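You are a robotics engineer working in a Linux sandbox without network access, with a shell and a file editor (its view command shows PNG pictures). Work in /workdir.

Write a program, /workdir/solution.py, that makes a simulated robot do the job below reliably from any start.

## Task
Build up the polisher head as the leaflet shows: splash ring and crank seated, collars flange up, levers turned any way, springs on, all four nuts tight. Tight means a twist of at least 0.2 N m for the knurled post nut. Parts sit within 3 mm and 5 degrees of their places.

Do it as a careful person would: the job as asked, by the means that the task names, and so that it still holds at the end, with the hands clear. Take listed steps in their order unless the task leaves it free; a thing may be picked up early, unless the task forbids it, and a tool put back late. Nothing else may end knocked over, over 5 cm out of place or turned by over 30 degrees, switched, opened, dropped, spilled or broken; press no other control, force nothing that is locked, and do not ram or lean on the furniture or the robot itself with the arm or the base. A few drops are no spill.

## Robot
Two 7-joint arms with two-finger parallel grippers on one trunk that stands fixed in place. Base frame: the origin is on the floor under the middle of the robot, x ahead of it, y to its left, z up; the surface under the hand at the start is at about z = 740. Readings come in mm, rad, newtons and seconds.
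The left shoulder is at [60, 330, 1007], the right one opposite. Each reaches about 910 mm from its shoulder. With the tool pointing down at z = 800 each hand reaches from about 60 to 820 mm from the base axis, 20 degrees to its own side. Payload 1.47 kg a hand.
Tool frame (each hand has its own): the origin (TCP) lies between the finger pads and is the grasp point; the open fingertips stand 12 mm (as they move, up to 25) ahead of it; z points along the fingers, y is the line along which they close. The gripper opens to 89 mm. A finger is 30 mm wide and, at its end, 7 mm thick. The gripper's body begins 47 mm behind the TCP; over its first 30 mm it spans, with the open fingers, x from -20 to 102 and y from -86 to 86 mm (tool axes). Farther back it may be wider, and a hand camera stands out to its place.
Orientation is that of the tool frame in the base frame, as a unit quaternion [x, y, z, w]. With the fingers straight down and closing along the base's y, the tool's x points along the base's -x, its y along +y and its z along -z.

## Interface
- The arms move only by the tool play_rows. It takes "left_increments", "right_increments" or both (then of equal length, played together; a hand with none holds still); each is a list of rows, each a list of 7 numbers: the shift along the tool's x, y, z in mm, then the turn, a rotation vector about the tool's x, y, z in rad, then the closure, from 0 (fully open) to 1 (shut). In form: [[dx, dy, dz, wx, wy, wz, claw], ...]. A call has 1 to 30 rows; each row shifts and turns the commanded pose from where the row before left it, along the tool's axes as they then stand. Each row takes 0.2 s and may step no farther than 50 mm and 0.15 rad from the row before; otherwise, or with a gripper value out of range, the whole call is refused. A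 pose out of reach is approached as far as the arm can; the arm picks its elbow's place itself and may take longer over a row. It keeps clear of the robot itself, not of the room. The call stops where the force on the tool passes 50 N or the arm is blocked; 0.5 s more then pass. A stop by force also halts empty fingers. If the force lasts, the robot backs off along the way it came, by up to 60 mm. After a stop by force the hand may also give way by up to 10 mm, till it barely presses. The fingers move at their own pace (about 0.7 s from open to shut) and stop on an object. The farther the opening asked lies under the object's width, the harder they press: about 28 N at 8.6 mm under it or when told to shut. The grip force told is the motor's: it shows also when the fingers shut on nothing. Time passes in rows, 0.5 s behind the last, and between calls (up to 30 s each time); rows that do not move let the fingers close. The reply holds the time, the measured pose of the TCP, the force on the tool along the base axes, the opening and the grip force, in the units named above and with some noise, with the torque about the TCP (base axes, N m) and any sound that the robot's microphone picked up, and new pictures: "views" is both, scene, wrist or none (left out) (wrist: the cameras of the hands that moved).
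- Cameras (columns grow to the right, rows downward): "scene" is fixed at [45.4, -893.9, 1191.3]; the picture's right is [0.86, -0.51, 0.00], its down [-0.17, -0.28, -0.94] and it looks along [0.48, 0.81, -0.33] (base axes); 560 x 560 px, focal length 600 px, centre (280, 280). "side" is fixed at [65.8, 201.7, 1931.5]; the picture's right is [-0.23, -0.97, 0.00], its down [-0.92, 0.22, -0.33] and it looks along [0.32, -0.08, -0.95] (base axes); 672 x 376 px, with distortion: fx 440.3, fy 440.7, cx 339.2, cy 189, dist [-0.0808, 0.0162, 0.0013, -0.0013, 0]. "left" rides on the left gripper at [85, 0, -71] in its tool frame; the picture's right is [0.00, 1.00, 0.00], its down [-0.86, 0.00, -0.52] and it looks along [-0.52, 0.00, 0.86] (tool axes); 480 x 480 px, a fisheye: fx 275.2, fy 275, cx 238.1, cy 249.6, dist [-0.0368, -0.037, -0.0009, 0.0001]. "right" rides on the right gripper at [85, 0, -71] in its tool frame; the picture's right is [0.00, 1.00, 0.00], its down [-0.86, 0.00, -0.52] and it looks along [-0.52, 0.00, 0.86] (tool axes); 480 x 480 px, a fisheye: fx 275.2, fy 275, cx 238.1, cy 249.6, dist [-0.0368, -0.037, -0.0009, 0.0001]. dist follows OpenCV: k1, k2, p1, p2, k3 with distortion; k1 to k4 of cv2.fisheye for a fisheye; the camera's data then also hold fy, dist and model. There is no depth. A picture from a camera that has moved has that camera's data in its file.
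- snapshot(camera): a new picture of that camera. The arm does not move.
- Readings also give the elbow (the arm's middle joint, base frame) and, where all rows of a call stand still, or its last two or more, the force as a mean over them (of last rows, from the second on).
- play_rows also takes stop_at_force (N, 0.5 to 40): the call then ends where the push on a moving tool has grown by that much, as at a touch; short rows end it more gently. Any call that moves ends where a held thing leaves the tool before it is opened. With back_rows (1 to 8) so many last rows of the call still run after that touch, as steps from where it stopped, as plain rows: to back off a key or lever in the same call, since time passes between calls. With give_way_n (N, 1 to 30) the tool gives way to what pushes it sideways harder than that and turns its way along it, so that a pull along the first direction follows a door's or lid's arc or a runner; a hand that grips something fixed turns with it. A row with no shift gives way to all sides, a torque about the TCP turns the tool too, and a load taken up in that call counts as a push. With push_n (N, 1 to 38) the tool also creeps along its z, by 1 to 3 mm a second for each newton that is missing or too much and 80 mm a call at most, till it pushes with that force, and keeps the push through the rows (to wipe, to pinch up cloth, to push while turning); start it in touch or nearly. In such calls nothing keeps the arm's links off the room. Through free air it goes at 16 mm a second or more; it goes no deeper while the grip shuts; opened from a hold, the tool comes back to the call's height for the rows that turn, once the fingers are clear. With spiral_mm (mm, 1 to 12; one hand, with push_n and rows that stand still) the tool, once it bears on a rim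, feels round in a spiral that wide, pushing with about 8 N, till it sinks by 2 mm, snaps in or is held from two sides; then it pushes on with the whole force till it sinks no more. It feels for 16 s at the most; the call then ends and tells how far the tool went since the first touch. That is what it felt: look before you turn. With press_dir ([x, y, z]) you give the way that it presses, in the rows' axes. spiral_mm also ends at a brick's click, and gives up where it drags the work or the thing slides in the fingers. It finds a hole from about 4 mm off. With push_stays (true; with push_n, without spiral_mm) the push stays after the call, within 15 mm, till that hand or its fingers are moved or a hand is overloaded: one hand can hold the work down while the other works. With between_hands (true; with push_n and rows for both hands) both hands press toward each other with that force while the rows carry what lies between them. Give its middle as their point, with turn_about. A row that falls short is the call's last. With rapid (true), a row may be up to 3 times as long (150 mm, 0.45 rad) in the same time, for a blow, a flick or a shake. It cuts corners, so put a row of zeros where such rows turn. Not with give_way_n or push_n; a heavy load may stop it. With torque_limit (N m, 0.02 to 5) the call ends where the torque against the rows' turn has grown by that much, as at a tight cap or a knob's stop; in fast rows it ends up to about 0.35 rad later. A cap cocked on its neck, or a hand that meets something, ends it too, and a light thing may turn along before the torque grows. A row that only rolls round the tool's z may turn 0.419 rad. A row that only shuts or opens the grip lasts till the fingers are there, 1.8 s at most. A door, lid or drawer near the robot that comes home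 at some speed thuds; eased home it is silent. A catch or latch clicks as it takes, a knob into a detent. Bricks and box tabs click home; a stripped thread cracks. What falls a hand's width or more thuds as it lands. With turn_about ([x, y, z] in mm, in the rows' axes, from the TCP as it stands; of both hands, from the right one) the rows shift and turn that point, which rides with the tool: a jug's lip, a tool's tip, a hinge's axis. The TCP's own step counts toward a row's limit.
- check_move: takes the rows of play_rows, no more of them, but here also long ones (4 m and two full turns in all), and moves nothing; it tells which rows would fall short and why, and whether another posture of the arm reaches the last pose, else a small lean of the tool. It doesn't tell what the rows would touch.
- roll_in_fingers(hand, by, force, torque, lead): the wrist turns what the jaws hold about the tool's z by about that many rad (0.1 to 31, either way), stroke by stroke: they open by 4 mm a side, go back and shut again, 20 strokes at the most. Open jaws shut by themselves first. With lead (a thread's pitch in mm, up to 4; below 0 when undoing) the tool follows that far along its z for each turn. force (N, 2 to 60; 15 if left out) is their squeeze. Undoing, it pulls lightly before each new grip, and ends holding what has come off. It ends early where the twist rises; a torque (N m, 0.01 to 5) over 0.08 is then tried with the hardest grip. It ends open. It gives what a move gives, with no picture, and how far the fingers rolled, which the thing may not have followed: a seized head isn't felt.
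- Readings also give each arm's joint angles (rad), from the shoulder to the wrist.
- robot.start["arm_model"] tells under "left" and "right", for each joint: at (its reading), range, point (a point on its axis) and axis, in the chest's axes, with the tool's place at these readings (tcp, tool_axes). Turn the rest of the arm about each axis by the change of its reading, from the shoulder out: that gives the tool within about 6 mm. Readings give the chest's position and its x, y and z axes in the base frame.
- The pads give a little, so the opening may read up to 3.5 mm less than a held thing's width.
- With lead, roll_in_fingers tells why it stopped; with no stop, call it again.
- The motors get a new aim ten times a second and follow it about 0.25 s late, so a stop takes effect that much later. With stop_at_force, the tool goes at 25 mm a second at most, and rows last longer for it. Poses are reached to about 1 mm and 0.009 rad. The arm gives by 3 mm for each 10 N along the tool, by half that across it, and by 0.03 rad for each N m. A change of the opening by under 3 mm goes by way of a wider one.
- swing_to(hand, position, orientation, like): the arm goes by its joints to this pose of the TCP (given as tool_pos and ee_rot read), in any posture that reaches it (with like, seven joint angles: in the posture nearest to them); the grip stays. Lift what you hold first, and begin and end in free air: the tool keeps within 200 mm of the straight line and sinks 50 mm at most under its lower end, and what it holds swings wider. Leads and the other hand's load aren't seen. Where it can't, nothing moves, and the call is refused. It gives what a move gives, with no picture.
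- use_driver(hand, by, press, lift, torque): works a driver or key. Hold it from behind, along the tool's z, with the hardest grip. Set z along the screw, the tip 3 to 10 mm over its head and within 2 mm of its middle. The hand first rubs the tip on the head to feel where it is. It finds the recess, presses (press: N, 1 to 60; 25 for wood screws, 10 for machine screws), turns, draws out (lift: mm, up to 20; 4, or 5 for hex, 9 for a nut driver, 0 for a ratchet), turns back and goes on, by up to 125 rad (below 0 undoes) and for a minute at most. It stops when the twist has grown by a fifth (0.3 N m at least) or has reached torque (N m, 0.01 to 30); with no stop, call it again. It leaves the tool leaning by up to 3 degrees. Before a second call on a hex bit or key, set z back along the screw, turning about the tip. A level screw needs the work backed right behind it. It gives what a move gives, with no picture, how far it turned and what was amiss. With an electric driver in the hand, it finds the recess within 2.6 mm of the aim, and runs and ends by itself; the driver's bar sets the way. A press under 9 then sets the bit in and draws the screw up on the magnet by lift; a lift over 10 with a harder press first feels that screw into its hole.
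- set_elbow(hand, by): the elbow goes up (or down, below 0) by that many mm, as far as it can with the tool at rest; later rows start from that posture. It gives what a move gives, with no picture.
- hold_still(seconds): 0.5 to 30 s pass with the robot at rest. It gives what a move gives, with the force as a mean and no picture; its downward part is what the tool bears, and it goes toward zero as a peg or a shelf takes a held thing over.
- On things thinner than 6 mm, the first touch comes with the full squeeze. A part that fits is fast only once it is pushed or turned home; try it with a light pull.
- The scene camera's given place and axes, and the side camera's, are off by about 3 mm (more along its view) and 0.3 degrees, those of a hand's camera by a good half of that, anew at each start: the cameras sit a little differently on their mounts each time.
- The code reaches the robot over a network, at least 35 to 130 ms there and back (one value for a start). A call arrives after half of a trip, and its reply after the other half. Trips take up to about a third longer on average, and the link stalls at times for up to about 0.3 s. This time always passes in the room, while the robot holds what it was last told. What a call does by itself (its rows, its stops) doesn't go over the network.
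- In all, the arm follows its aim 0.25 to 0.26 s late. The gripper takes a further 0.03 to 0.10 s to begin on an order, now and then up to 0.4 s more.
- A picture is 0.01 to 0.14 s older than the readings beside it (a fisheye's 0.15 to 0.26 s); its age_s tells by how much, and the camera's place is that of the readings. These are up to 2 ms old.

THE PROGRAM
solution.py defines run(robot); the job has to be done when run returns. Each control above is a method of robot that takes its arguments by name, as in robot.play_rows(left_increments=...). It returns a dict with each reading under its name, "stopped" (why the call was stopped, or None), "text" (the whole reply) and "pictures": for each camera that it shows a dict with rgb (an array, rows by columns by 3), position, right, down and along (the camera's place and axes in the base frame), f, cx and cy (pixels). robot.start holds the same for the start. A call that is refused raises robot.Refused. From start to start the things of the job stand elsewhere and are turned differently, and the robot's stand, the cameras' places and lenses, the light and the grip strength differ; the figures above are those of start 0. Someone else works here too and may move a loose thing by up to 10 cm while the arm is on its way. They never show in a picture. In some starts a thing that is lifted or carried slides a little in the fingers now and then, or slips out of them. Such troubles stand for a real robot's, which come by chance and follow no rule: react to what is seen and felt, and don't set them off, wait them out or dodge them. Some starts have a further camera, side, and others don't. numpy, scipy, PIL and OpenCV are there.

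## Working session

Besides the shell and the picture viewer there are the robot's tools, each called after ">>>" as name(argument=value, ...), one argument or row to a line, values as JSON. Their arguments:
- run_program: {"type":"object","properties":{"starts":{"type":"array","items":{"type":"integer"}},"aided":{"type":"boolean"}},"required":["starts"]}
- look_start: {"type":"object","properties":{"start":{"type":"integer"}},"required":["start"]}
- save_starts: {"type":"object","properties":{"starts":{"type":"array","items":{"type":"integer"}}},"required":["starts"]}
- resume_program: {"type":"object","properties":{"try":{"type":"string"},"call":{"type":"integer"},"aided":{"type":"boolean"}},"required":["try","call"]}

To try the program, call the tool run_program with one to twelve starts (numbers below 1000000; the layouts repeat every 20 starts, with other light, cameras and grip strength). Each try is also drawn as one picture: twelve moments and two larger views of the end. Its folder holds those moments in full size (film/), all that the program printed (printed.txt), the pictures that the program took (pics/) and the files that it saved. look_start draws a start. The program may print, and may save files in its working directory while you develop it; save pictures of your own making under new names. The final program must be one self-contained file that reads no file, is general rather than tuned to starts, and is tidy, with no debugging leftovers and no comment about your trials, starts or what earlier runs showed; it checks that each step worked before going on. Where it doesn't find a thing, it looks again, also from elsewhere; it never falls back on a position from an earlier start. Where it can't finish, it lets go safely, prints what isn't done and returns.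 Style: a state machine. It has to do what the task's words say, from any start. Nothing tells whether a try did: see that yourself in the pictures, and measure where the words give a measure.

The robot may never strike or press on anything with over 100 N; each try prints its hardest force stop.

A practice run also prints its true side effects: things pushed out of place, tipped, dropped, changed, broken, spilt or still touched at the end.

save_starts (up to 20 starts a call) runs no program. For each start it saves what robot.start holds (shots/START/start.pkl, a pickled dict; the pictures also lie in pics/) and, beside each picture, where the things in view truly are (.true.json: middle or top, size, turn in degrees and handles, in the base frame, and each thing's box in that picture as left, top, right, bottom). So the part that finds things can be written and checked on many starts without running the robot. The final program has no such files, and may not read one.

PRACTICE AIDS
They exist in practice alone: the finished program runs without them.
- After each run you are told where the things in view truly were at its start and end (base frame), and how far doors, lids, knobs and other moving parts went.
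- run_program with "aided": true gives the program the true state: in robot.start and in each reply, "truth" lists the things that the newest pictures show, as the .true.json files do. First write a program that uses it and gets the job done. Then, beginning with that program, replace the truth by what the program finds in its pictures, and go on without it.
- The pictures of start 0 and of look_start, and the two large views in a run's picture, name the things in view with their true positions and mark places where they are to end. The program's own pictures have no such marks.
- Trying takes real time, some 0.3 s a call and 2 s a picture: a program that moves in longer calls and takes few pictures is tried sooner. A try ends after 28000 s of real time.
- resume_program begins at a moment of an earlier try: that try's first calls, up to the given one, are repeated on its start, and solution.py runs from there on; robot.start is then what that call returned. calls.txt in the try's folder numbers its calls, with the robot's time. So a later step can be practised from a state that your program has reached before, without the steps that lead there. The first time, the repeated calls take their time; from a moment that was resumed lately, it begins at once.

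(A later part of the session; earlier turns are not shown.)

```bash
cd /workdir && ls -la && wc -l src/*.py dev/*.py && cat dev/build.sh
```

```text
total 204
drwxr-xr-x  9 agent agent  4096 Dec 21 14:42 .
drwxr-xr-x 22 root  root   4096 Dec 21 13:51 ..
drwxr-xr-x  3 agent agent  4096 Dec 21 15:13 dev
-rw-r--r--  1 agent agent 79941 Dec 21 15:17 main.py
drwxr-xr-x  2 agent agent  4096 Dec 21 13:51 pics
drwxr-xr-x 14 agent agent  4096 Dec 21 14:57 runs
drwxr-xr-x 22 agent agent  4096 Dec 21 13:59 shots
-rw-r--r--  1 agent agent 83788 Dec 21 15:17 solution.py
drwxr-xr-x  2 agent agent  4096 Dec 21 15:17 src
drwxr-xr-x  3 agent agent  4096 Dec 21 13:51 start0
drwxr-xr-x  2 agent agent  4096 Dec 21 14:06 view
   141 src/a_base.py
   163 src/b_view.py
   119 src/c_fixtures.py
   302 src/d_parts.py
   189 src/e_bench.py
   176 src/f_arm.py
   187 src/g_plan.py
   397 src/h_job.py
    58 dev/ba.py
    40 dev/cam.py
    54 dev/hooks.py
    19 dev/ld.py
    47 dev/mv.py
    41 dev/off.py
     5 dev/pl.py
    13 dev/t1.py
    32 dev/t2.py
    41 dev/t3.py
    31 dev/t4.py
    10 dev/t5.py
    21 dev/t6.py
    11 dev/t7.py
    20 dev/t8.py
  2117 total
cd /workdir; cat src/*.py > main.py; cat main.py dev/hooks.py $1 > solution.py
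```

```bash
cd /workdir && cat src/a_base.py src/b_view.py
```

```text
"""Builds up the polisher head: ring, crank, collars, levers, springs, nuts.

Lengths are in mm, angles in degrees unless named otherwise, and poses are in the base frame.
"""
import functools
import itertools
from dataclasses import dataclass

import cv2
import numpy as np
from scipy.optimize import least_squares
from scipy.spatial import ConvexHull, cKDTree
from scipy.spatial.transform import Rotation

# Dimensions of the bench and the fixtures on it.
BENCH = 740.0
PLATE_TOP, PLATE_HALF = 786.0, 113.0
BOSS_TOP, BOSS_RADIUS, STUB_TOP = 792.0, 48.0, 802.0
POST_TIP, POST_OFFSET, POST_RADIUS = 866.5, 94.0, 6.0
STRIP_TOP, STRIP_HALF = 752.0, (25.0, 135.0)
PEG_TOP, PEG_RADIUS, PEG_OFFSETS = 768.0, 5.0, (-105.0, -35.0, 35.0, 105.0)
LEAFLET_HALF, LEAFLET_DEPTH, LEAFLET_HEIGHT = 212.0, 170.0, 295.0

UP = np.array([0.0, 0.0, 1.0])
DOWN = np.diag([-1.0, 1.0, -1.0])


# ---------------------------------------------------------------- geometry

def turn(axis, degrees):
    """Rotation matrix about 'x', 'y' or 'z'."""
    return Rotation.from_euler(axis, degrees, degrees=True).as_matrix()


def unit(v):
    v = np.asarray(v, float)
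    return v / (np.linalg.norm(v, axis=-1, keepdims=True) + 1e-12)


def heading(v):
    return float(np.degrees(np.arctan2(v[1], v[0])))


def wrap(degrees):
    return (degrees + 180.0) % 360.0 - 180.0


def angle_between(a, b):
    return float(np.degrees(np.arccos(np.clip(unit(a) @ unit(b), -1.0, 1.0))))


def tipped(a, b):
    """The least rotation that takes direction a to direction b."""
    return Rotation.from_rotvec(unit(np.cross(a, b)) * angle_between(a, b), degrees=True).as_matrix()


def flat_distance(a, b):
    return float(np.hypot(a[0] - b[0], a[1] - b[1]))


class Pose:
    """A position p and a rotation R."""

    def __init__(self, p=(0.0, 0.0, 0.0), R=None):
        self.p = np.array(p, float)
        self.R = np.eye(3) if R is None else np.array(R, float)

    def __matmul__(self, other):
        return Pose(self.apply(other.p), self.R @ other.R)

    def apply(self, points):
        return np.asarray(points, float) @ self.R.T + self.p

    def local(self, points):
        return (np.asarray(points, float) - self.p) @ self.R

    def inverse(self):
        return Pose(-self.p @ self.R, self.R.T)

    def shifted(self, by):
        return Pose(self.p + by, self.R)

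    def backed(self, distance):
        """A tool pose drawn back along its fingers."""
        return self.shifted(-distance * self.R[:, 2])

    def at_height(self, z):
        return Pose([self.p[0], self.p[1], z], self.R)

    @property
    def tilt(self):
        return angle_between(self.R[:, 2], UP)

    @property
    def yaw(self):
        return heading(self.R[:, 0])


def circle(radius, z, count=48, centre=(0.0, 0.0)):
    """Points and tangents of a level circle."""
    a = (np.arange(count) + 0.5) * 2 * np.pi / count
    points = np.stack([centre[0] + radius * np.cos(a), centre[1] + radius * np.sin(a), np.full(count, z)], 1)
    return points, np.stack([-np.sin(a), np.cos(a), np.zeros(count)], 1)


def segment(a, b, count):
    """Points and tangents of a straight edge."""
    return np.linspace(a, b, count), np.tile(unit(np.subtract(b, a)), (count, 1))


def joined(*curves):
    return tuple(np.concatenate(column) for column in zip(*curves))


def box_corners(half_x, half_y, z0, z1):
    return np.array(list(itertools.product((-half_x, half_x), (-half_y, half_y), (z0, z1))))


def drum_corners(radius, z0, z1, centre=(0.0, 0.0)):
    return np.concatenate([circle(1.04 * radius, z, 12, centre)[0] for z in (z0, z1)])


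def sheet(corner, side_a, side_b, step):
    """A grid of points on a parallelogram."""
    a, b = (np.linspace(0, 1, int(np.linalg.norm(side) / step) + 2)[:, None] * side for side in (side_a, side_b))
    return (np.asarray(corner) + a[:, None] + b).reshape(-1, 3)


def block(half_x, half_y, z0, z1, step):
    """A grid of points on the top and the sides of a box."""
    x, y, z = np.diag([2 * half_x, 2 * half_y, z0 - z1])
    corner = np.array([-half_x, -half_y, z1])
    return np.concatenate([sheet(corner + offset, a, b, step)
                           for offset, a, b in ((0, x, y), (0, x, z), (y, x, z), (0, y, z), (x, y, z))])


def pin(radius, z0, z1, centre):
    """Points on an upright pin."""
    return np.concatenate([circle(radius, z, 8, centre)[0] for z in np.arange(z1, z0, -4.0)])


# ---------------------------------------------------------------- pictures

def ramp(value, low, high):
    return np.clip((value - low) / (high - low), 0.0, 1.0)


def lookup(image, uv, interpolation=cv2.INTER_LINEAR):
    """Samples an image at an array of pixel positions; outside it reads zero."""
    flat = np.ascontiguousarray(uv, np.float32).reshape(-1, 2)
    padded = np.concatenate([flat, np.zeros((-len(flat) % 1024, 2), np.float32)]).reshape(-1, 1024, 2)
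    values = cv2.remap(image, padded, None, interpolation)
    return values.reshape((-1,) + image.shape[2:])[:len(flat)].reshape(uv.shape[:-1] + image.shape[2:])


def grown(mask, pixels):
    return cv2.dilate(np.uint8(mask), cv2.getStructuringElement(cv2.MORPH_ELLIPSE, (2 * pixels + 1,) * 2)) > 0


def fingertip(gap):
    """How far the fingertips stand ahead of the TCP at this opening."""
    return float(np.interp(gap, [0, 20, 40, 56, 70, 80, 89], [24.5, 24.6, 23.5, 21.6, 18.8, 15.8, 12.0]))


class View:
    """A hand camera's fisheye picture, with its colours sorted against the green mat."""

    def __init__(self, picture, tool, gap, mount_error=(0.0, 0.0, 0.0)):
        self.rgb = picture["rgb"]
        self.tool, self.gap = tool, gap
        u, _, vt = np.linalg.svd(np.array([picture["right"], picture["down"], picture["along"]], float).T)
        self.pose = Pose(np.array(picture["position"], float) + tool.R @ mount_error, u @ vt)
        self.focal = np.array([picture["f"], picture.get("fy", picture["f"])], np.float32)
        self.centre = np.array([picture["cx"], picture["cy"]], np.float32)
        self.dist = [float(k) for k in picture["dist"]]

    def _spread(self, theta):
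        k, t2 = self.dist, np.minimum(theta * theta, 1.4)
        return 1 + t2 * (k[0] + t2 * (k[1] + t2 * (k[2] + t2 * k[3])))

    def pixels(self, q):
        """The pixels of points given in the camera's frame."""
        r = np.sqrt(q[..., 0] ** 2 + q[..., 1] ** 2) + 1e-6
        theta = np.arctan2(r, q[..., 2])
        return q[..., :2] * (theta * self._spread(theta) / r)[..., None] * self.focal + self.centre

    def project(self, points):
        return self.pixels(self.pose.local(points))

    def point_at(self, uv, z):
        """Where the ray through a pixel is at height z (one height or several)."""
        offset = (np.asarray(uv) - self.centre) / self.focal
        theta = radius = np.linalg.norm(offset)
        for _ in range(8):
            theta = radius / self._spread(theta)
        ray = self.pose.R @ np.r_[unit(offset) * np.sin(theta), np.cos(theta)]
        return self.pose.p + np.multiply.outer((z - self.pose.p[2]) / min(ray[2], -1e-3), ray)

    def mask_of(self, bodies, grow=0):
        """The pixels that convex bodies, each given by its corners, cover."""
        mask = np.zeros(self.rgb.shape[:2], np.uint8)
        for corners in bodies:
            triangles = corners[ConvexHull(corners).simplices]
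            steps = int(np.ptp(corners, axis=0).max() / 25) + 1
            outlines = np.linspace(triangles, np.roll(triangles, -1, 1), steps, endpoint=False, axis=2)
            for outline in np.round(self.project(outlines)).astype(np.int32):
                cv2.fillPoly(mask, [outline.reshape(-1, 2)], 1)
        return grown(mask, grow)

    def lit(self):
        """1 inside the lens circle and above the gripper's body."""
        rows, columns = np.indices(self.rgb.shape[:2]) - self.centre[::-1, None, None]
        return np.float32((np.hypot(columns, rows) < 0.97 * self.focal[0]) & (rows < 0.55 * self.focal[1]))

    def fingers(self, grow):
        half, tip = self.gap / 2, fingertip(self.gap)
        return self.mask_of([self.tool.apply(box_corners(half_x, (y1 - y0) / 2, z0, z1) + [0, side * (half + (y0 + y1) / 2), 0])
                             for side in (-1, 1) for half_x, y0, y1, z0, z1 in (
                                 (15, 0, 7.5, tip - 40, tip - 0.5), (11, 0, 15, tip - 52, tip - 10),
                                 (11, 0, 45, tip - 64, tip - 45))], grow)

    def clear(self):
        """1 where the room is seen: inside the lens circle and not behind the gripper."""
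        return self.lit * ~self.fingers(2)

    def _tints(self):
        """Log ratios of red and of blue to green, less those of the mat."""
        rgb = cv2.GaussianBlur(np.float32(self.rgb), (0, 0), 0.5) + 4
        red, blue = np.log(rgb[..., 0] / rgb[..., 1]), np.log(rgb[..., 2] / rgb[..., 1])
        green = (red < -0.25) & (blue < 0.05) & (blue > -0.35) & (rgb[..., 1] > 45) & (self.clear > 0)
        mat = [np.median(c[green]) for c in (red, blue)] if green.sum() > 300 else [-0.46, -0.13]
        return red - mat[0], blue - mat[1]

    def colour(self, name):
        """How much each pixel looks like mat, grey, wood, brass or blue (0 to 1)."""
        red, blue = self._tints
        cool = blue - 0.37 * red
        if name == "mat":
            return (1 - ramp(red, 0.1, 0.3)) * (1 - ramp(np.abs(blue), 0.1, 0.22))
        if name == "grey":
            return ramp(red, 0.08, 0.34) * ramp(cool, -0.2, -0.1) * (1 - ramp(cool, 0.14, 0.26))
        if name == "blue":
            return ramp(cool, 0.12, 0.36)
        brass = 1 - ramp(blue - 0.14 * ramp(np.float32(self.rgb[..., 1]), 215, 250), -0.3, -0.14)
        return brass if name == "brass" else ramp(red, 0.3, 0.5) * (1 - ramp(cool, -0.2, -0.1)) * (1 - brass)

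    def evidence(self, name, within=1.0):
        """From -1 (not that colour) to 1 (that colour); 0 where nothing can be told."""
        return np.float32((2 * self.colour(name) - 1) * self.clear * within)

    def slopes(self):
        """The structure tensor (xx, xy, yy) of the picture's brightness steps."""
        image = cv2.GaussianBlur(np.sqrt(np.float32(self.rgb)), (0, 0), 0.6)
        dx, dy = (cv2.Scharr(image, -1, *order, scale=1 / 32) for order in ((1, 0), (0, 1)))
        return np.stack([(a * b).sum(2) for a, b in ((dx, dx), (dx, dy), (dy, dy))], -1)

    def find_edges(self, points, tangents, reach):
        """Looks across the projected curve for the strongest colour step near each of its points.

        Returns the pixels found, the directions searched and the strength of each step.
        """
        uv = self.project(points)
        along = unit(self.project(points + 0.1 * tangents) - uv)
        across = np.stack([along[:, 1], -along[:, 0]], 1)
        steps = np.arange(-reach - 1, reach + 1.01, 0.5)
        profile = lookup(np.float32(self.rgb), uv[:, None] + across[:, None] * steps[:, None], cv2.INTER_CUBIC)
        slope, steps = np.linalg.norm(profile[:, 2:] - profile[:, :-2], axis=2), steps[1:-1]
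        best = np.argmax((slope * np.exp(-0.5 * (steps / reach) ** 2))[:, 1:-1], 1) + 1
        before, peak, after = (slope[np.arange(len(best)), best + i] for i in (-1, 0, 1))
        shift = steps[best] + 0.5 * np.clip(0.5 * (before - after) / np.minimum(before - 2 * peak + after, -1e-6), -1, 1)
        return uv + across * shift[:, None], across, peak


def fit_edges(views, curves, start, sigma, reaches=(4, 3, 2, 2), masked=True):
    """Adjusts parameters until model curves lie on the edges in the pictures.

    curves(x, view) gives the points and tangents; sigma says how far each parameter is expected
    to be from start. Returns the parameters and the share of points that lie on an edge.
    """
    start = x = np.array(start, float)
    share = 0.0
    for reach in reaches:
        found = []
        for view in views:
            points, tangents = curves(x, view)
            uv, across, strength = view.find_edges(points, tangents, reach)
            seen = lookup(view.clear, uv) > 0.5 if masked else np.ones(len(uv), bool)
            found.append((view, uv, across, ramp(strength, 4, 14) * seen, seen))

        def misses(x):
            return np.concatenate([((v.project(curves(x, v)[0]) - uv) * across).sum(1) for v, uv, across, _, _ in found])

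        weight = np.concatenate([f[3] for f in found])
        x = least_squares(lambda x: np.r_[misses(x) * weight, 0.5 * (x - start) / sigma], x,
                          loss="soft_l1", f_scale=0.3, x_scale=sigma, max_nfev=12).x
        seen = np.concatenate([f[4] for f in found])
        share = float(((np.abs(misses(x)) < 1.0) & (weight > 0.4)).sum() / max(seen.sum(), 0.4 * len(seen)))
    return x, share
```

```bash
cd /workdir && cat src/c_fixtures.py src/d_parts.py
```

```text
# ---------------------------------------------------------------- finding the fixtures

def mount_error(views):
    """How far a hand camera sits from its stated place (tool axes), from the open fingers' outline."""
    points, tangents = joined(*[segment(*np.array(ends) * [1, side, 1], count) for side in (-1, 1) for ends, count in (
        (((11, 44.35, 10.8), (-11, 44.35, 10.8)), 14),
        (((-14.6, 44.35, 8), (-14.6, 44.35, -16)), 14),
        (((15, 47.3, 10.5), (15, 50.3, 10.5)), 10),
        (((15, 51.8, 10), (15, 51.8, 3)), 10))])

    def curves(x, view):
        return view.tool.apply(points - x), tangents @ view.tool.R.T

    return fit_edges(views, curves, np.zeros(3), np.full(3, 3.0), reaches=(9, 7, 4, 2, 2), masked=False)


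class Chart:
    """The bench seen from straight above, at one height."""

    CELL = 4.0
    X, Y = np.meshgrid(np.arange(120.0, 1000.0, CELL), np.arange(-800.0, 900.0, CELL), indexing="ij")

    def __init__(self, views, z, colours):
        """Each colour's layer runs from -1 (not shown there) to 1 (shown); it is 0 where no view sees."""
        self.points = np.stack([self.X, self.Y, np.full_like(self.X, z)], -1)
        shown, seen = dict.fromkeys(colours, 0.0), 0.01
        for view in views:
            uv, weight = view.project(self.points), unit(view.pose.p - self.points)[..., 2] ** 4
            seen = seen + weight * lookup(view.clear, uv)
            for colour in colours:
                shown[colour] = shown[colour] + weight * lookup(view.evidence(colour), uv)
        self.layers = {colour: np.float32(shown[colour] / seen) for colour in colours}

    def best_match(self, stencils, reach, yaws, allowed=True):
        """The level pose at which stencils {colour: weight(x, y)} fit best, and how well (-1 to 1)."""
        cells = int(reach / self.CELL)
        offsets = self.CELL * np.stack(np.mgrid[-cells:cells + 1, -cells:cells + 1], -1)
        best = (None, -np.inf)
        for yaw in yaws:
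            x, y = np.moveaxis(offsets @ turn("z", yaw)[:2, :2], -1, 0)
            kernels = {colour: np.float32(stencil(x, y)) for colour, stencil in stencils.items()}
            score = sum(cv2.filter2D(self.layers[colour], -1, kernel / kernel.sum(), borderType=cv2.BORDER_CONSTANT)
                        for colour, kernel in kernels.items()) * allowed / len(kernels)
            cell = np.unravel_index(np.argmax(score), score.shape)
            if score[cell] > best[1]:
                best = (Pose(self.points[cell], turn("z", yaw)), float(score[cell]))
        return best


def band(value, low, high):
    return (value > low) & (value < high)


def find_plate(views):
    """The plate's pose (at the middle of its top), to a few mm."""
    def edge(x, y):
        return np.maximum(np.abs(x), np.abs(y)) - PLATE_HALF

    pose, score = Chart(views, PLATE_TOP, ("grey", "mat")).best_match(
        {"grey": lambda x, y: band(edge(x, y), -40, 0), "mat": lambda x, y: band(edge(x, y), 0, 15)},
        190, np.arange(-45, 45, 3.0))
    return pose if score > 0.5 else None


def refine_plate(views, plate):
    """The plate's exact pose from its four edges; None if they are not where expected."""
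    def curves(x, _):
        half = PLATE_HALF + x[3]
        points, tangents = joined(*[segment(*np.array([[half, -70, 0], [half, 70, 0]]) @ turn("z", a), 30)
                                    for a in (0, 90, 180, 270)])
        R = turn("z", x[2])
        return points @ R.T + [x[0], x[1], PLATE_TOP], tangents @ R.T

    x, share = fit_edges(views, curves, [*plate.p[:2], plate.yaw, 0], [5, 5, 3, 0.5], reaches=(9, 5, 3, 2))
    return Pose([x[0], x[1], PLATE_TOP], turn("z", x[2])) if share > 0.5 else None


def find_strip(views):
    """The wooden peg strip's pose (at the middle of its top); None if there is none."""
    def edge(x, y):
        return np.maximum(np.abs(x) - STRIP_HALF[0], np.abs(y) - STRIP_HALF[1])

    strip, score = Chart(views, STRIP_TOP, ("wood", "mat")).best_match(
        {"wood": lambda x, y: edge(x, y) < 0, "mat": lambda x, y: band(edge(x, y), 0, 15)}, 160, np.arange(-90, 90, 3.0))
    if score < 0.4:
        return None

    def curves(x, view):
        pose, parts = Pose([x[0], x[1], STRIP_TOP], turn("z", x[2])), []
        eye = Pose(strip.p, strip.R).local(view.pose.p)
        for axis, side in itertools.product((0, 1), (-1, 1)):
            ends = np.zeros((2, 3))
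            ends[:, axis], ends[:, 1 - axis] = side * STRIP_HALF[axis], np.array([-0.9, 0.9]) * STRIP_HALF[1 - axis]
            ends[:, 2] = BENCH - STRIP_TOP if side * eye[axis] > STRIP_HALF[axis] else 0
            parts.append(segment(*pose.apply(ends), 24 - 14 * axis))
        return joined(*parts)

    near = sorted(views, key=lambda v: np.linalg.norm(v.pose.p - strip.p))[:3]
    x, _ = fit_edges(near, curves, [*strip.p[:2], strip.yaw], [3, 3, 1.5], reaches=(5, 3, 2))
    return Pose([x[0], x[1], STRIP_TOP], turn("z", x[2]))


def find_leaflet(chart, plate):
    """The pose of the middle of the leaflet's lower edge, x pointing behind it; None if there is none."""
    pose, score = chart.best_match(
        {"grey": lambda x, y: band(x, 0, 16) & (np.abs(y) < LEAFLET_HALF),
         "mat": lambda x, y: band(x, -16, 0) & (np.abs(y) < LEAFLET_HALF)
         | band(x, -16, 20) & band(np.abs(y) - LEAFLET_HALF, 8, 50)},
        280, np.arange(-30, 30, 1.0), chart.X > plate.p[0] + PLATE_HALF)
    return pose if score > 0.4 else None


def find_outline(chart):
    """The corners of the green mat."""
    _, labels, stats, _ = cv2.connectedComponentsWithStats(np.uint8(chart.layers["mat"] > 0.5), connectivity=4)
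    points = chart.points[labels == 1 + np.argmax(stats[1:, cv2.CC_STAT_AREA])]
    return points[ConvexHull(points[:, :2]).vertices]


# ---------------------------------------------------------------- the parts

def lathe(profile, step, frame=Pose()):
    """Points, normals and areas on the surface that a profile of (radius, z) corners sweeps about z."""
    bands = []
    for (r0, z0), (r1, z1) in zip(profile, profile[1:]):
        length = np.hypot(r1 - r0, z1 - z0)
        rows = max(1, round(length / step))
        for t in (np.arange(rows) + 0.5) / rows:
            radius = r0 + t * (r1 - r0)
            count = max(6, int(2 * np.pi * radius / step))
            points, tangents = circle(radius, z0 + t * (z1 - z0), count)
            normals = (np.cross(tangents, UP) * (z0 - z1) + UP * (r1 - r0)) / length
            bands.append((frame.apply(points), normals @ frame.R.T, np.full(count, 2 * np.pi * radius * length / rows / count)))
    return joined(*bands)


def slab(half_x, half_y, half_z, step, frame):
    """Points, normals and areas on the faces of a box."""
    half, faces = np.array([half_x, half_y, half_z]), []
    for axis, side in itertools.product(range(3), (-1, 1)):
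        counts = np.maximum(1, np.round(2 * half / step)).astype(int)
        ticks = [[side * h] if i == axis else (2 * (np.arange(n) + 0.5) / n - 1) * h for i, (h, n) in enumerate(zip(half, counts))]
        points = np.array(list(itertools.product(*ticks)))
        faces.append((frame.apply(points), np.tile(side * frame.R[:, axis], (len(points), 1)),
                      np.full(len(points), 4 * half.prod() / half[axis] / len(points))))
    return joined(*faces)


def rim(radius, z, facing, centre=(0.0, 0.0)):
    """Points, tangents, face normals and lengths along a sharp circular edge of a face that looks up or down."""
    count = int(np.clip(4 * radius, 16, 90))
    points, tangents = circle(radius, z, count, centre)
    return points, tangents, np.tile(facing * UP, (count, 1)), np.full(count, 2 * np.pi * radius / count)


def flank(profile, frame=Pose()):
    """Axis points, directions, radii, flares and lengths along a round body whose two outlines show."""
    pieces = []
    for (r0, z0), (r1, z1) in zip(profile, profile[1:]):
        length = np.hypot(r1 - r0, z1 - z0)
        count = int(length / 2) + 1
        t = (np.arange(count) + 0.5) / count
        pieces.append((frame.apply(np.outer(z0 + t * (z1 - z0), UP)), np.tile(frame.R[:, 2], (count, 1)), r0 + t * (r1 - r0),
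                       np.full(count, (r1 - r0) / (z1 - z0)), np.full(count, length / count)))
    return joined(*pieces)


@dataclass(eq=False)
class Kind:
    """A kind of part. Its frame sits in the middle of its top face, with z up its bore."""

    name: str
    count: int
    colour: str
    mirrors: bool          # polished: faces that reflect the bench do not show its colour
    radius: float
    height: float
    skin: tuple            # surface points, normals, areas
    rims: tuple
    flanks: tuple
    bodies: list           # corners of convex pieces that cover it
    core: tuple            # radius, bottom and top of the drum that hides the rest from view
    rests: list            # (roll, pitch) in which it may lie; the first is the upright one
    keyed: bool            # its turn about z shows
    seat: float            # height of its top face when assembled
    width: float           # between the fingers
    depth: float           # how far the fingertips reach below its top face


def round_kind(name, count, colour, mirrors, profile, step, rims, rests, seat, width, depth):
    """A part turned from a profile of (radius, z) corners, which runs outward along its top and down."""
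    radius, height = max(r for r, _ in profile), -min(z for _, z in profile)
    walls = [(a, b) for a, b in zip(profile, profile[1:]) if a[0] == b[0] and a[1] > b[1]]
    widest = next(wall for wall in walls if wall[0][0] == radius)
    return Kind(name, count, colour, mirrors, radius, height, lathe(profile, step), joined(*[rim(*r) for r in rims]),
                joined(*map(flank, walls)), [drum_corners(radius, -height, 0)], (radius, widest[1][1], widest[0][1]),
                rests, False, seat, width, depth)


def ring_kind():
    ring = round_kind("splash ring", 1, "grey", False, [(50, -13), (86, -13), (86, 0), (90, 0), (90, -16), (50, -16)], 6.0,
                      [(90, 0, 1), (50, -13, 1), (90, -16, -1), (50, -16, -1)], [(0, 0)], PLATE_TOP + 16, 8.0, 11.0)
    ring.core = (0.0, -1.0, 0.0)
    return ring


def crank_kind():
    crank = round_kind("crank", 1, "brass", False, [(0, 0), (27.5, 0), (28, -0.5), (28, -15), (0, -15)], 2.8,
                       [(28, -0.5, 1), (5.2, 12, 1, (12, 0)), (28, -15, -1)], [(0, 0), (0, 90), (0, 180)],
                       BOSS_TOP + 15, 56.0, 9.0)
    points, normals, areas = lathe([(0, 12), (5.2, 12)], 1.5, Pose([12, 0, 0]))
    crank.skin = joined(crank.skin, (points, normals, -3 * areas))   # the steel pin counts against brass
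    crank.bodies.append(drum_corners(5.5, 0, 12, (12, 0)))
    crank.keyed = True
    return crank


HANDLE = Pose([10, 0, -6.5], turn("y", 83))
HANDLE_PROFILE = [(0, 50.5), (4.2, 48.5), (6.6, 44), (7.0, 39), (3.3, 10), (3.3, 2)]


def lever_kind():
    lever = round_kind("lever", 4, "grey", True, [(6.5, 0), (12, 0), (12, -18), (6.5, -18)], 2.2,
                       [(12, 0, 1), (6.5, 0, 1), (12, -18, -1), (6.5, -18, -1)],
                       [(0, 13), (0, 0), (0, -13)] + [(roll, 0) for roll in (-90, -60, -30, 30, 60, 90, 180)],
                       PLATE_TOP + 49, 24.0, 13.0)
    tab = Pose(R=turn("z", 151)) @ Pose([19, 0, -16.5])
    lever.skin = joined(lever.skin, lathe(HANDLE_PROFILE, 2.2, HANDLE), slab(7.4, 4.5, 1.5, 2.2, tab))
    lever.flanks = joined(lever.flanks, flank(HANDLE_PROFILE, HANDLE))
    lever.bodies += [HANDLE.apply(np.concatenate([circle(r + 0.5, z, 8)[0] for r, z in HANDLE_PROFILE])),
                     tab.apply(box_corners(7.4, 4.5, -1.5, 1.5))]
    lever.keyed = True
    return lever


RING, CRANK, LEVER = ring_kind(), crank_kind(), lever_kind()
COLLAR = round_kind("collar", 4, "grey", True, [(6.5, 0), (16, 0), (16, -4), (13.3, -4), (13.3, -30), (6.5, -30)], 2.4,
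                    [(16, 0, 1), (6.5, 0, 1), (13.3, -30, -1), (6.5, -30, -1)], [(0, 0), (0, 95), (0, 180)],
                    PLATE_TOP + 30, 32.0, 11.0)
SPRING = round_kind("spring", 4, "blue", False, [(7.5, 0), (10.2, 0), (10.2, -18), (7.5, -18)], 1.8,
                    [(10.2, -1, 1), (10.2, -17, -1)], [(0, 0), (0, 90)], LEVER.seat + 18, 21.0, 14.5)
NUT = round_kind("nut", 4, "brass", False, [(4.5, 0), (11.5, 0), (13.5, -2), (13.5, -16), (4.5, -16)], 2.0,
                 [(13.3, -2, 1), (4.5, 0, 1), (13.3, -14, -1), (4.5, -16, -1)], [(0, 0), (0, 90)], SPRING.seat + 16, 26.5, 12.5)
KINDS = [RING, CRANK, COLLAR, LEVER, SPRING, NUT]


@dataclass(eq=False)
class Part:
    kind: Kind
    pose: Pose
    seen_from: float = np.inf      # distance of the camera that measured the pose
    inspected: bool = False        # its tilt and height are known from two close views
    failures: int = 0

    @property
    def points(self):
        return self.pose.apply(self.kind.skin[0])

    @property
    def bodies(self):
        return [self.pose.apply(corners) for corners in self.kind.bodies]


# ---------------------------------------------------------------- matching a part to pictures

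EDGE_WEIGHT = 5.0      # mm² of matching colour that one mm of sharp edge is worth


def hidden(kind, points, rays):
    """Whether the part's core lies between these points and the camera."""
    radius, bottom, top = kind.core
    climb = np.where(np.abs(rays[..., 2]) < 1e-4, 1e-4, rays[..., 2])
    a, b = (bottom + 0.3 - points[..., 2]) / climb, (top - 0.3 - points[..., 2]) / climb
    enter, leave = np.maximum(np.minimum(a, b), 0), np.maximum(a, b)
    x, y, dx, dy = points[..., 0], points[..., 1], rays[..., 0], rays[..., 1]
    t = np.clip(-(x * dx + y * dy) / (dx * dx + dy * dy + 1e-6), enter, leave)
    return (leave > enter) & ((x + t * dx) ** 2 + (y + t * dy) ** 2 < max(radius - 0.4, 0) ** 2)


def dot(a, b):
    return np.einsum("...i,...i->...", a, b)


class Matcher:
    """Scores many poses of one kind of part against one view, by its colour's area and by its edges."""

    def __init__(self, kind, view, evidence, near, edges=True):
        self.kind, self.view, self.evidence, self.edges = kind, view, evidence, edges
        self.range = float(np.linalg.norm(view.pose.p - near))

    def _frames(self, P, R):
        """For each pose: the camera's place in the part's frame, and the part's axes in the camera's."""
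        camera = self.view.pose
        return np.float32(np.einsum("hji,hj->hi", R, camera.p - P))[:, None], np.float32(R.transpose(0, 2, 1) @ camera.R)

    def shown(self, P, R, subset=slice(None)):
        """The pixels of the surface points and the area in which each shows the part's colour."""
        points, normals, areas = (np.float32(column[subset]) for column in self.kind.skin)
        eye, axes = self._frames(P, R)
        rays = eye - points
        squares = dot(rays, rays)
        rays /= np.sqrt(squares)[..., None]
        facing = np.maximum(dot(rays, normals), 0)
        weight = facing * areas * (self.range ** 2 / squares) * ~hidden(self.kind, points, rays)
        if self.kind.mirrors:
            up = np.float32(R[:, 2])
            weight *= ramp(2 * facing * (up @ normals.T) - dot(rays, up[:, None]), -0.25, 0.1)
        return self.view.pixels((points - eye) @ axes), weight

    def colour_score(self, P, R, subset=slice(None)):
        uv, weight = self.shown(P, R, subset)
        return (weight * lookup(self.evidence, uv)).sum(1)

    def outline(self, P, R):
        """The pixels of the part's edges, their directions and the length that each stands for."""
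        eye, axes = self._frames(P, R)
        points, tangents, normals, lengths = map(np.float32, self.kind.rims)
        weight = lengths * ramp(dot(unit(eye - points), normals), 0.0, 0.3)
        curves = [np.broadcast_arrays(points, tangents, weight[..., None])]
        centres, along, radii, flares, lengths = map(np.float32, self.kind.flanks)
        across = np.cross(along, unit(eye - centres))
        weight = 0.5 * lengths * np.linalg.norm(across, axis=-1)
        for side in (unit(across), -unit(across)):
            curves.append(np.broadcast_arrays(centres + radii[:, None] * side, along + flares[:, None] * side, weight[..., None]))
        points, tangents, weight = (np.concatenate(column, 1) for column in zip(*curves))
        uv = self.view.pixels((points - eye) @ axes)
        heading = unit(self.view.pixels((points + 0.2 * tangents - eye) @ axes) - uv)
        return uv, heading, weight[..., 0] * ~hidden(self.kind, points, unit(eye - points)) * lookup(self.view.clear, uv)

    def edge_score(self, P, R):
        uv, along, weight = self.outline(P, R)
        xx, xy, yy = np.moveaxis(lookup(self.view.slopes, uv, cv2.INTER_CUBIC), -1, 0)
        dx, dy = along[..., 0], along[..., 1]
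        step = np.sqrt(np.maximum(xx * dy * dy - 2 * xy * dx * dy + yy * dx * dx - 0.3 * (xx + yy), 0))
        return EDGE_WEIGHT * (weight * (step / (step + 0.8) - 0.15)).sum(1)

    def scorer(self, pose):
        """A score function for poses near this one."""
        points, normals, _ = self.kind.skin
        front = dot(unit(pose.local(self.view.pose.p) - points), normals) > -0.25
        terms = [self.edge_score] * self.edges
        if self.evidence is not None:
            terms.append(functools.partial(self.colour_score, subset=front))
        return lambda P, R: sum(term(P, R) for term in terms)

    def sharpness(self, pose):
        """How clearly the part's edges show at this pose (0 to about 0.6)."""
        P, R = pose.p[None], pose.R[None]
        return float(self.edge_score(P, R)[0] / EDGE_WEIGHT / (self.outline(P, R)[2].sum() + 1))

    def agreement(self, pose):
        """The share of the part that can be judged in this view, and how well its colour is found there (-1 to 1)."""
        uv, weight = self.shown(pose.p[None], pose.R[None])
        weight = np.maximum(weight, 0)
        judged = float((weight * lookup(np.float32(self.evidence != 0), uv)).sum())
        return judged / (float(weight.sum()) + 1e-6), float((weight * lookup(self.evidence, uv)).sum()) / (judged + 1e-6)


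def refine(matchers, pose, sigma, axes=np.eye(3), stiffness=0.5, rounds=14):
    """Searches near a pose for the best match; returns the pose and its score.

    sigma gives the expected shifts (mm) along, and turns (degrees) about, the three axes; zero fixes one.
    """
    sigma = np.array(sigma, float)
    free = np.flatnonzero(sigma)
    scorers = [matcher.scorer(pose) for matcher in matchers]
    random, batch = np.random.default_rng(0), 10 * len(free)

    def poses(x):
        full = np.zeros((len(x), 6))
        full[:, free] = x * sigma[free]
        return pose.p + full[:, :3] @ axes.T, Rotation.from_rotvec(full[:, 3:] @ axes.T, degrees=True).as_matrix() @ pose.R

    def scores(x):
        return sum(scorer(*poses(x)) for scorer in scorers) - stiffness * (x * x).sum(1)

    mean, spread = np.zeros(len(free)), np.eye(len(free))
    weights = np.log(batch // 4 + 0.5) - np.log(np.arange(batch // 4) + 1)
    weights /= weights.sum()
    for _ in range(rounds):
        steps = random.multivariate_normal(np.zeros(len(free)), spread, batch)
        steps[0] = 0
        best = steps[np.argsort(-scores(mean + steps))[:len(weights)]]
        mean, spread = mean + weights @ best, 0.45 * spread + 0.55 * (best.T * weights) @ best
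    P, R = poses(mean[None])
    return Pose(P[0], R[0]), float(scores(mean[None])[0])


def resting_poses(matcher, pixel, support):
    """Every way the part may lie on a support so that its coloured area is centred on this pixel."""
    kind, view = matcher.kind, matcher.view
    options = [(index, turn("z", yaw) @ turn("y", pitch) @ turn("x", roll))
               for index, (roll, pitch) in enumerate(kind.rests)
               for yaw in (range(0, 360, 15) if kind.keyed or pitch % 180 else [0])]
    R = np.array([rotation for _, rotation in options])
    heights = support - (R[:, 2] @ kind.skin[0].T).min(1)
    P = view.point_at(pixel, heights)
    weight = np.maximum(matcher.shown(P, R, slice(None, None, 3))[1], 0) + 1e-6
    centroids = np.einsum("hij,hj->hi", R, weight @ kind.skin[0][::3] / weight.sum(1, keepdims=True))
    return np.array([index for index, _ in options]), view.point_at(pixel, heights + centroids[:, 2]) - centroids, R


def identify(matchers, pixel, supports):
    """The best pose for a part seen round this pixel of the first view, and its score.

    One view only tells the resting poses apart; with more the pose is free.
    """
    kind = matchers[0].kind
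    rests, P, R = joined(*[resting_poses(matchers[0], pixel, z) for z in supports])
    rough = sum(matcher.colour_score(P, R, slice(None, None, 3)) for matcher in matchers)
    order = list(np.argsort(-rough))
    tried = {next(i for i in order if rests[i] == rest) for rest in [0, *list(dict.fromkeys(rests[order]))[:len(matchers) + 1]]}
    results = []
    for i in tried:
        yaw = 8 if kind.keyed or kind.rests[rests[i]][1] % 180 else 0
        sigma = [3, 3, 3, 10, 10, yaw] if len(matchers) > 1 else [3, 3, 0, 0, 0, yaw]
        pose, score = refine(matchers, Pose(P[i], R[i]), sigma, rounds=8 + 4 * len(matchers))
        results.append((pose, score * (1.0 if rests[i] == 0 else 0.9)))
    return max(results, key=lambda result: result[1])
```

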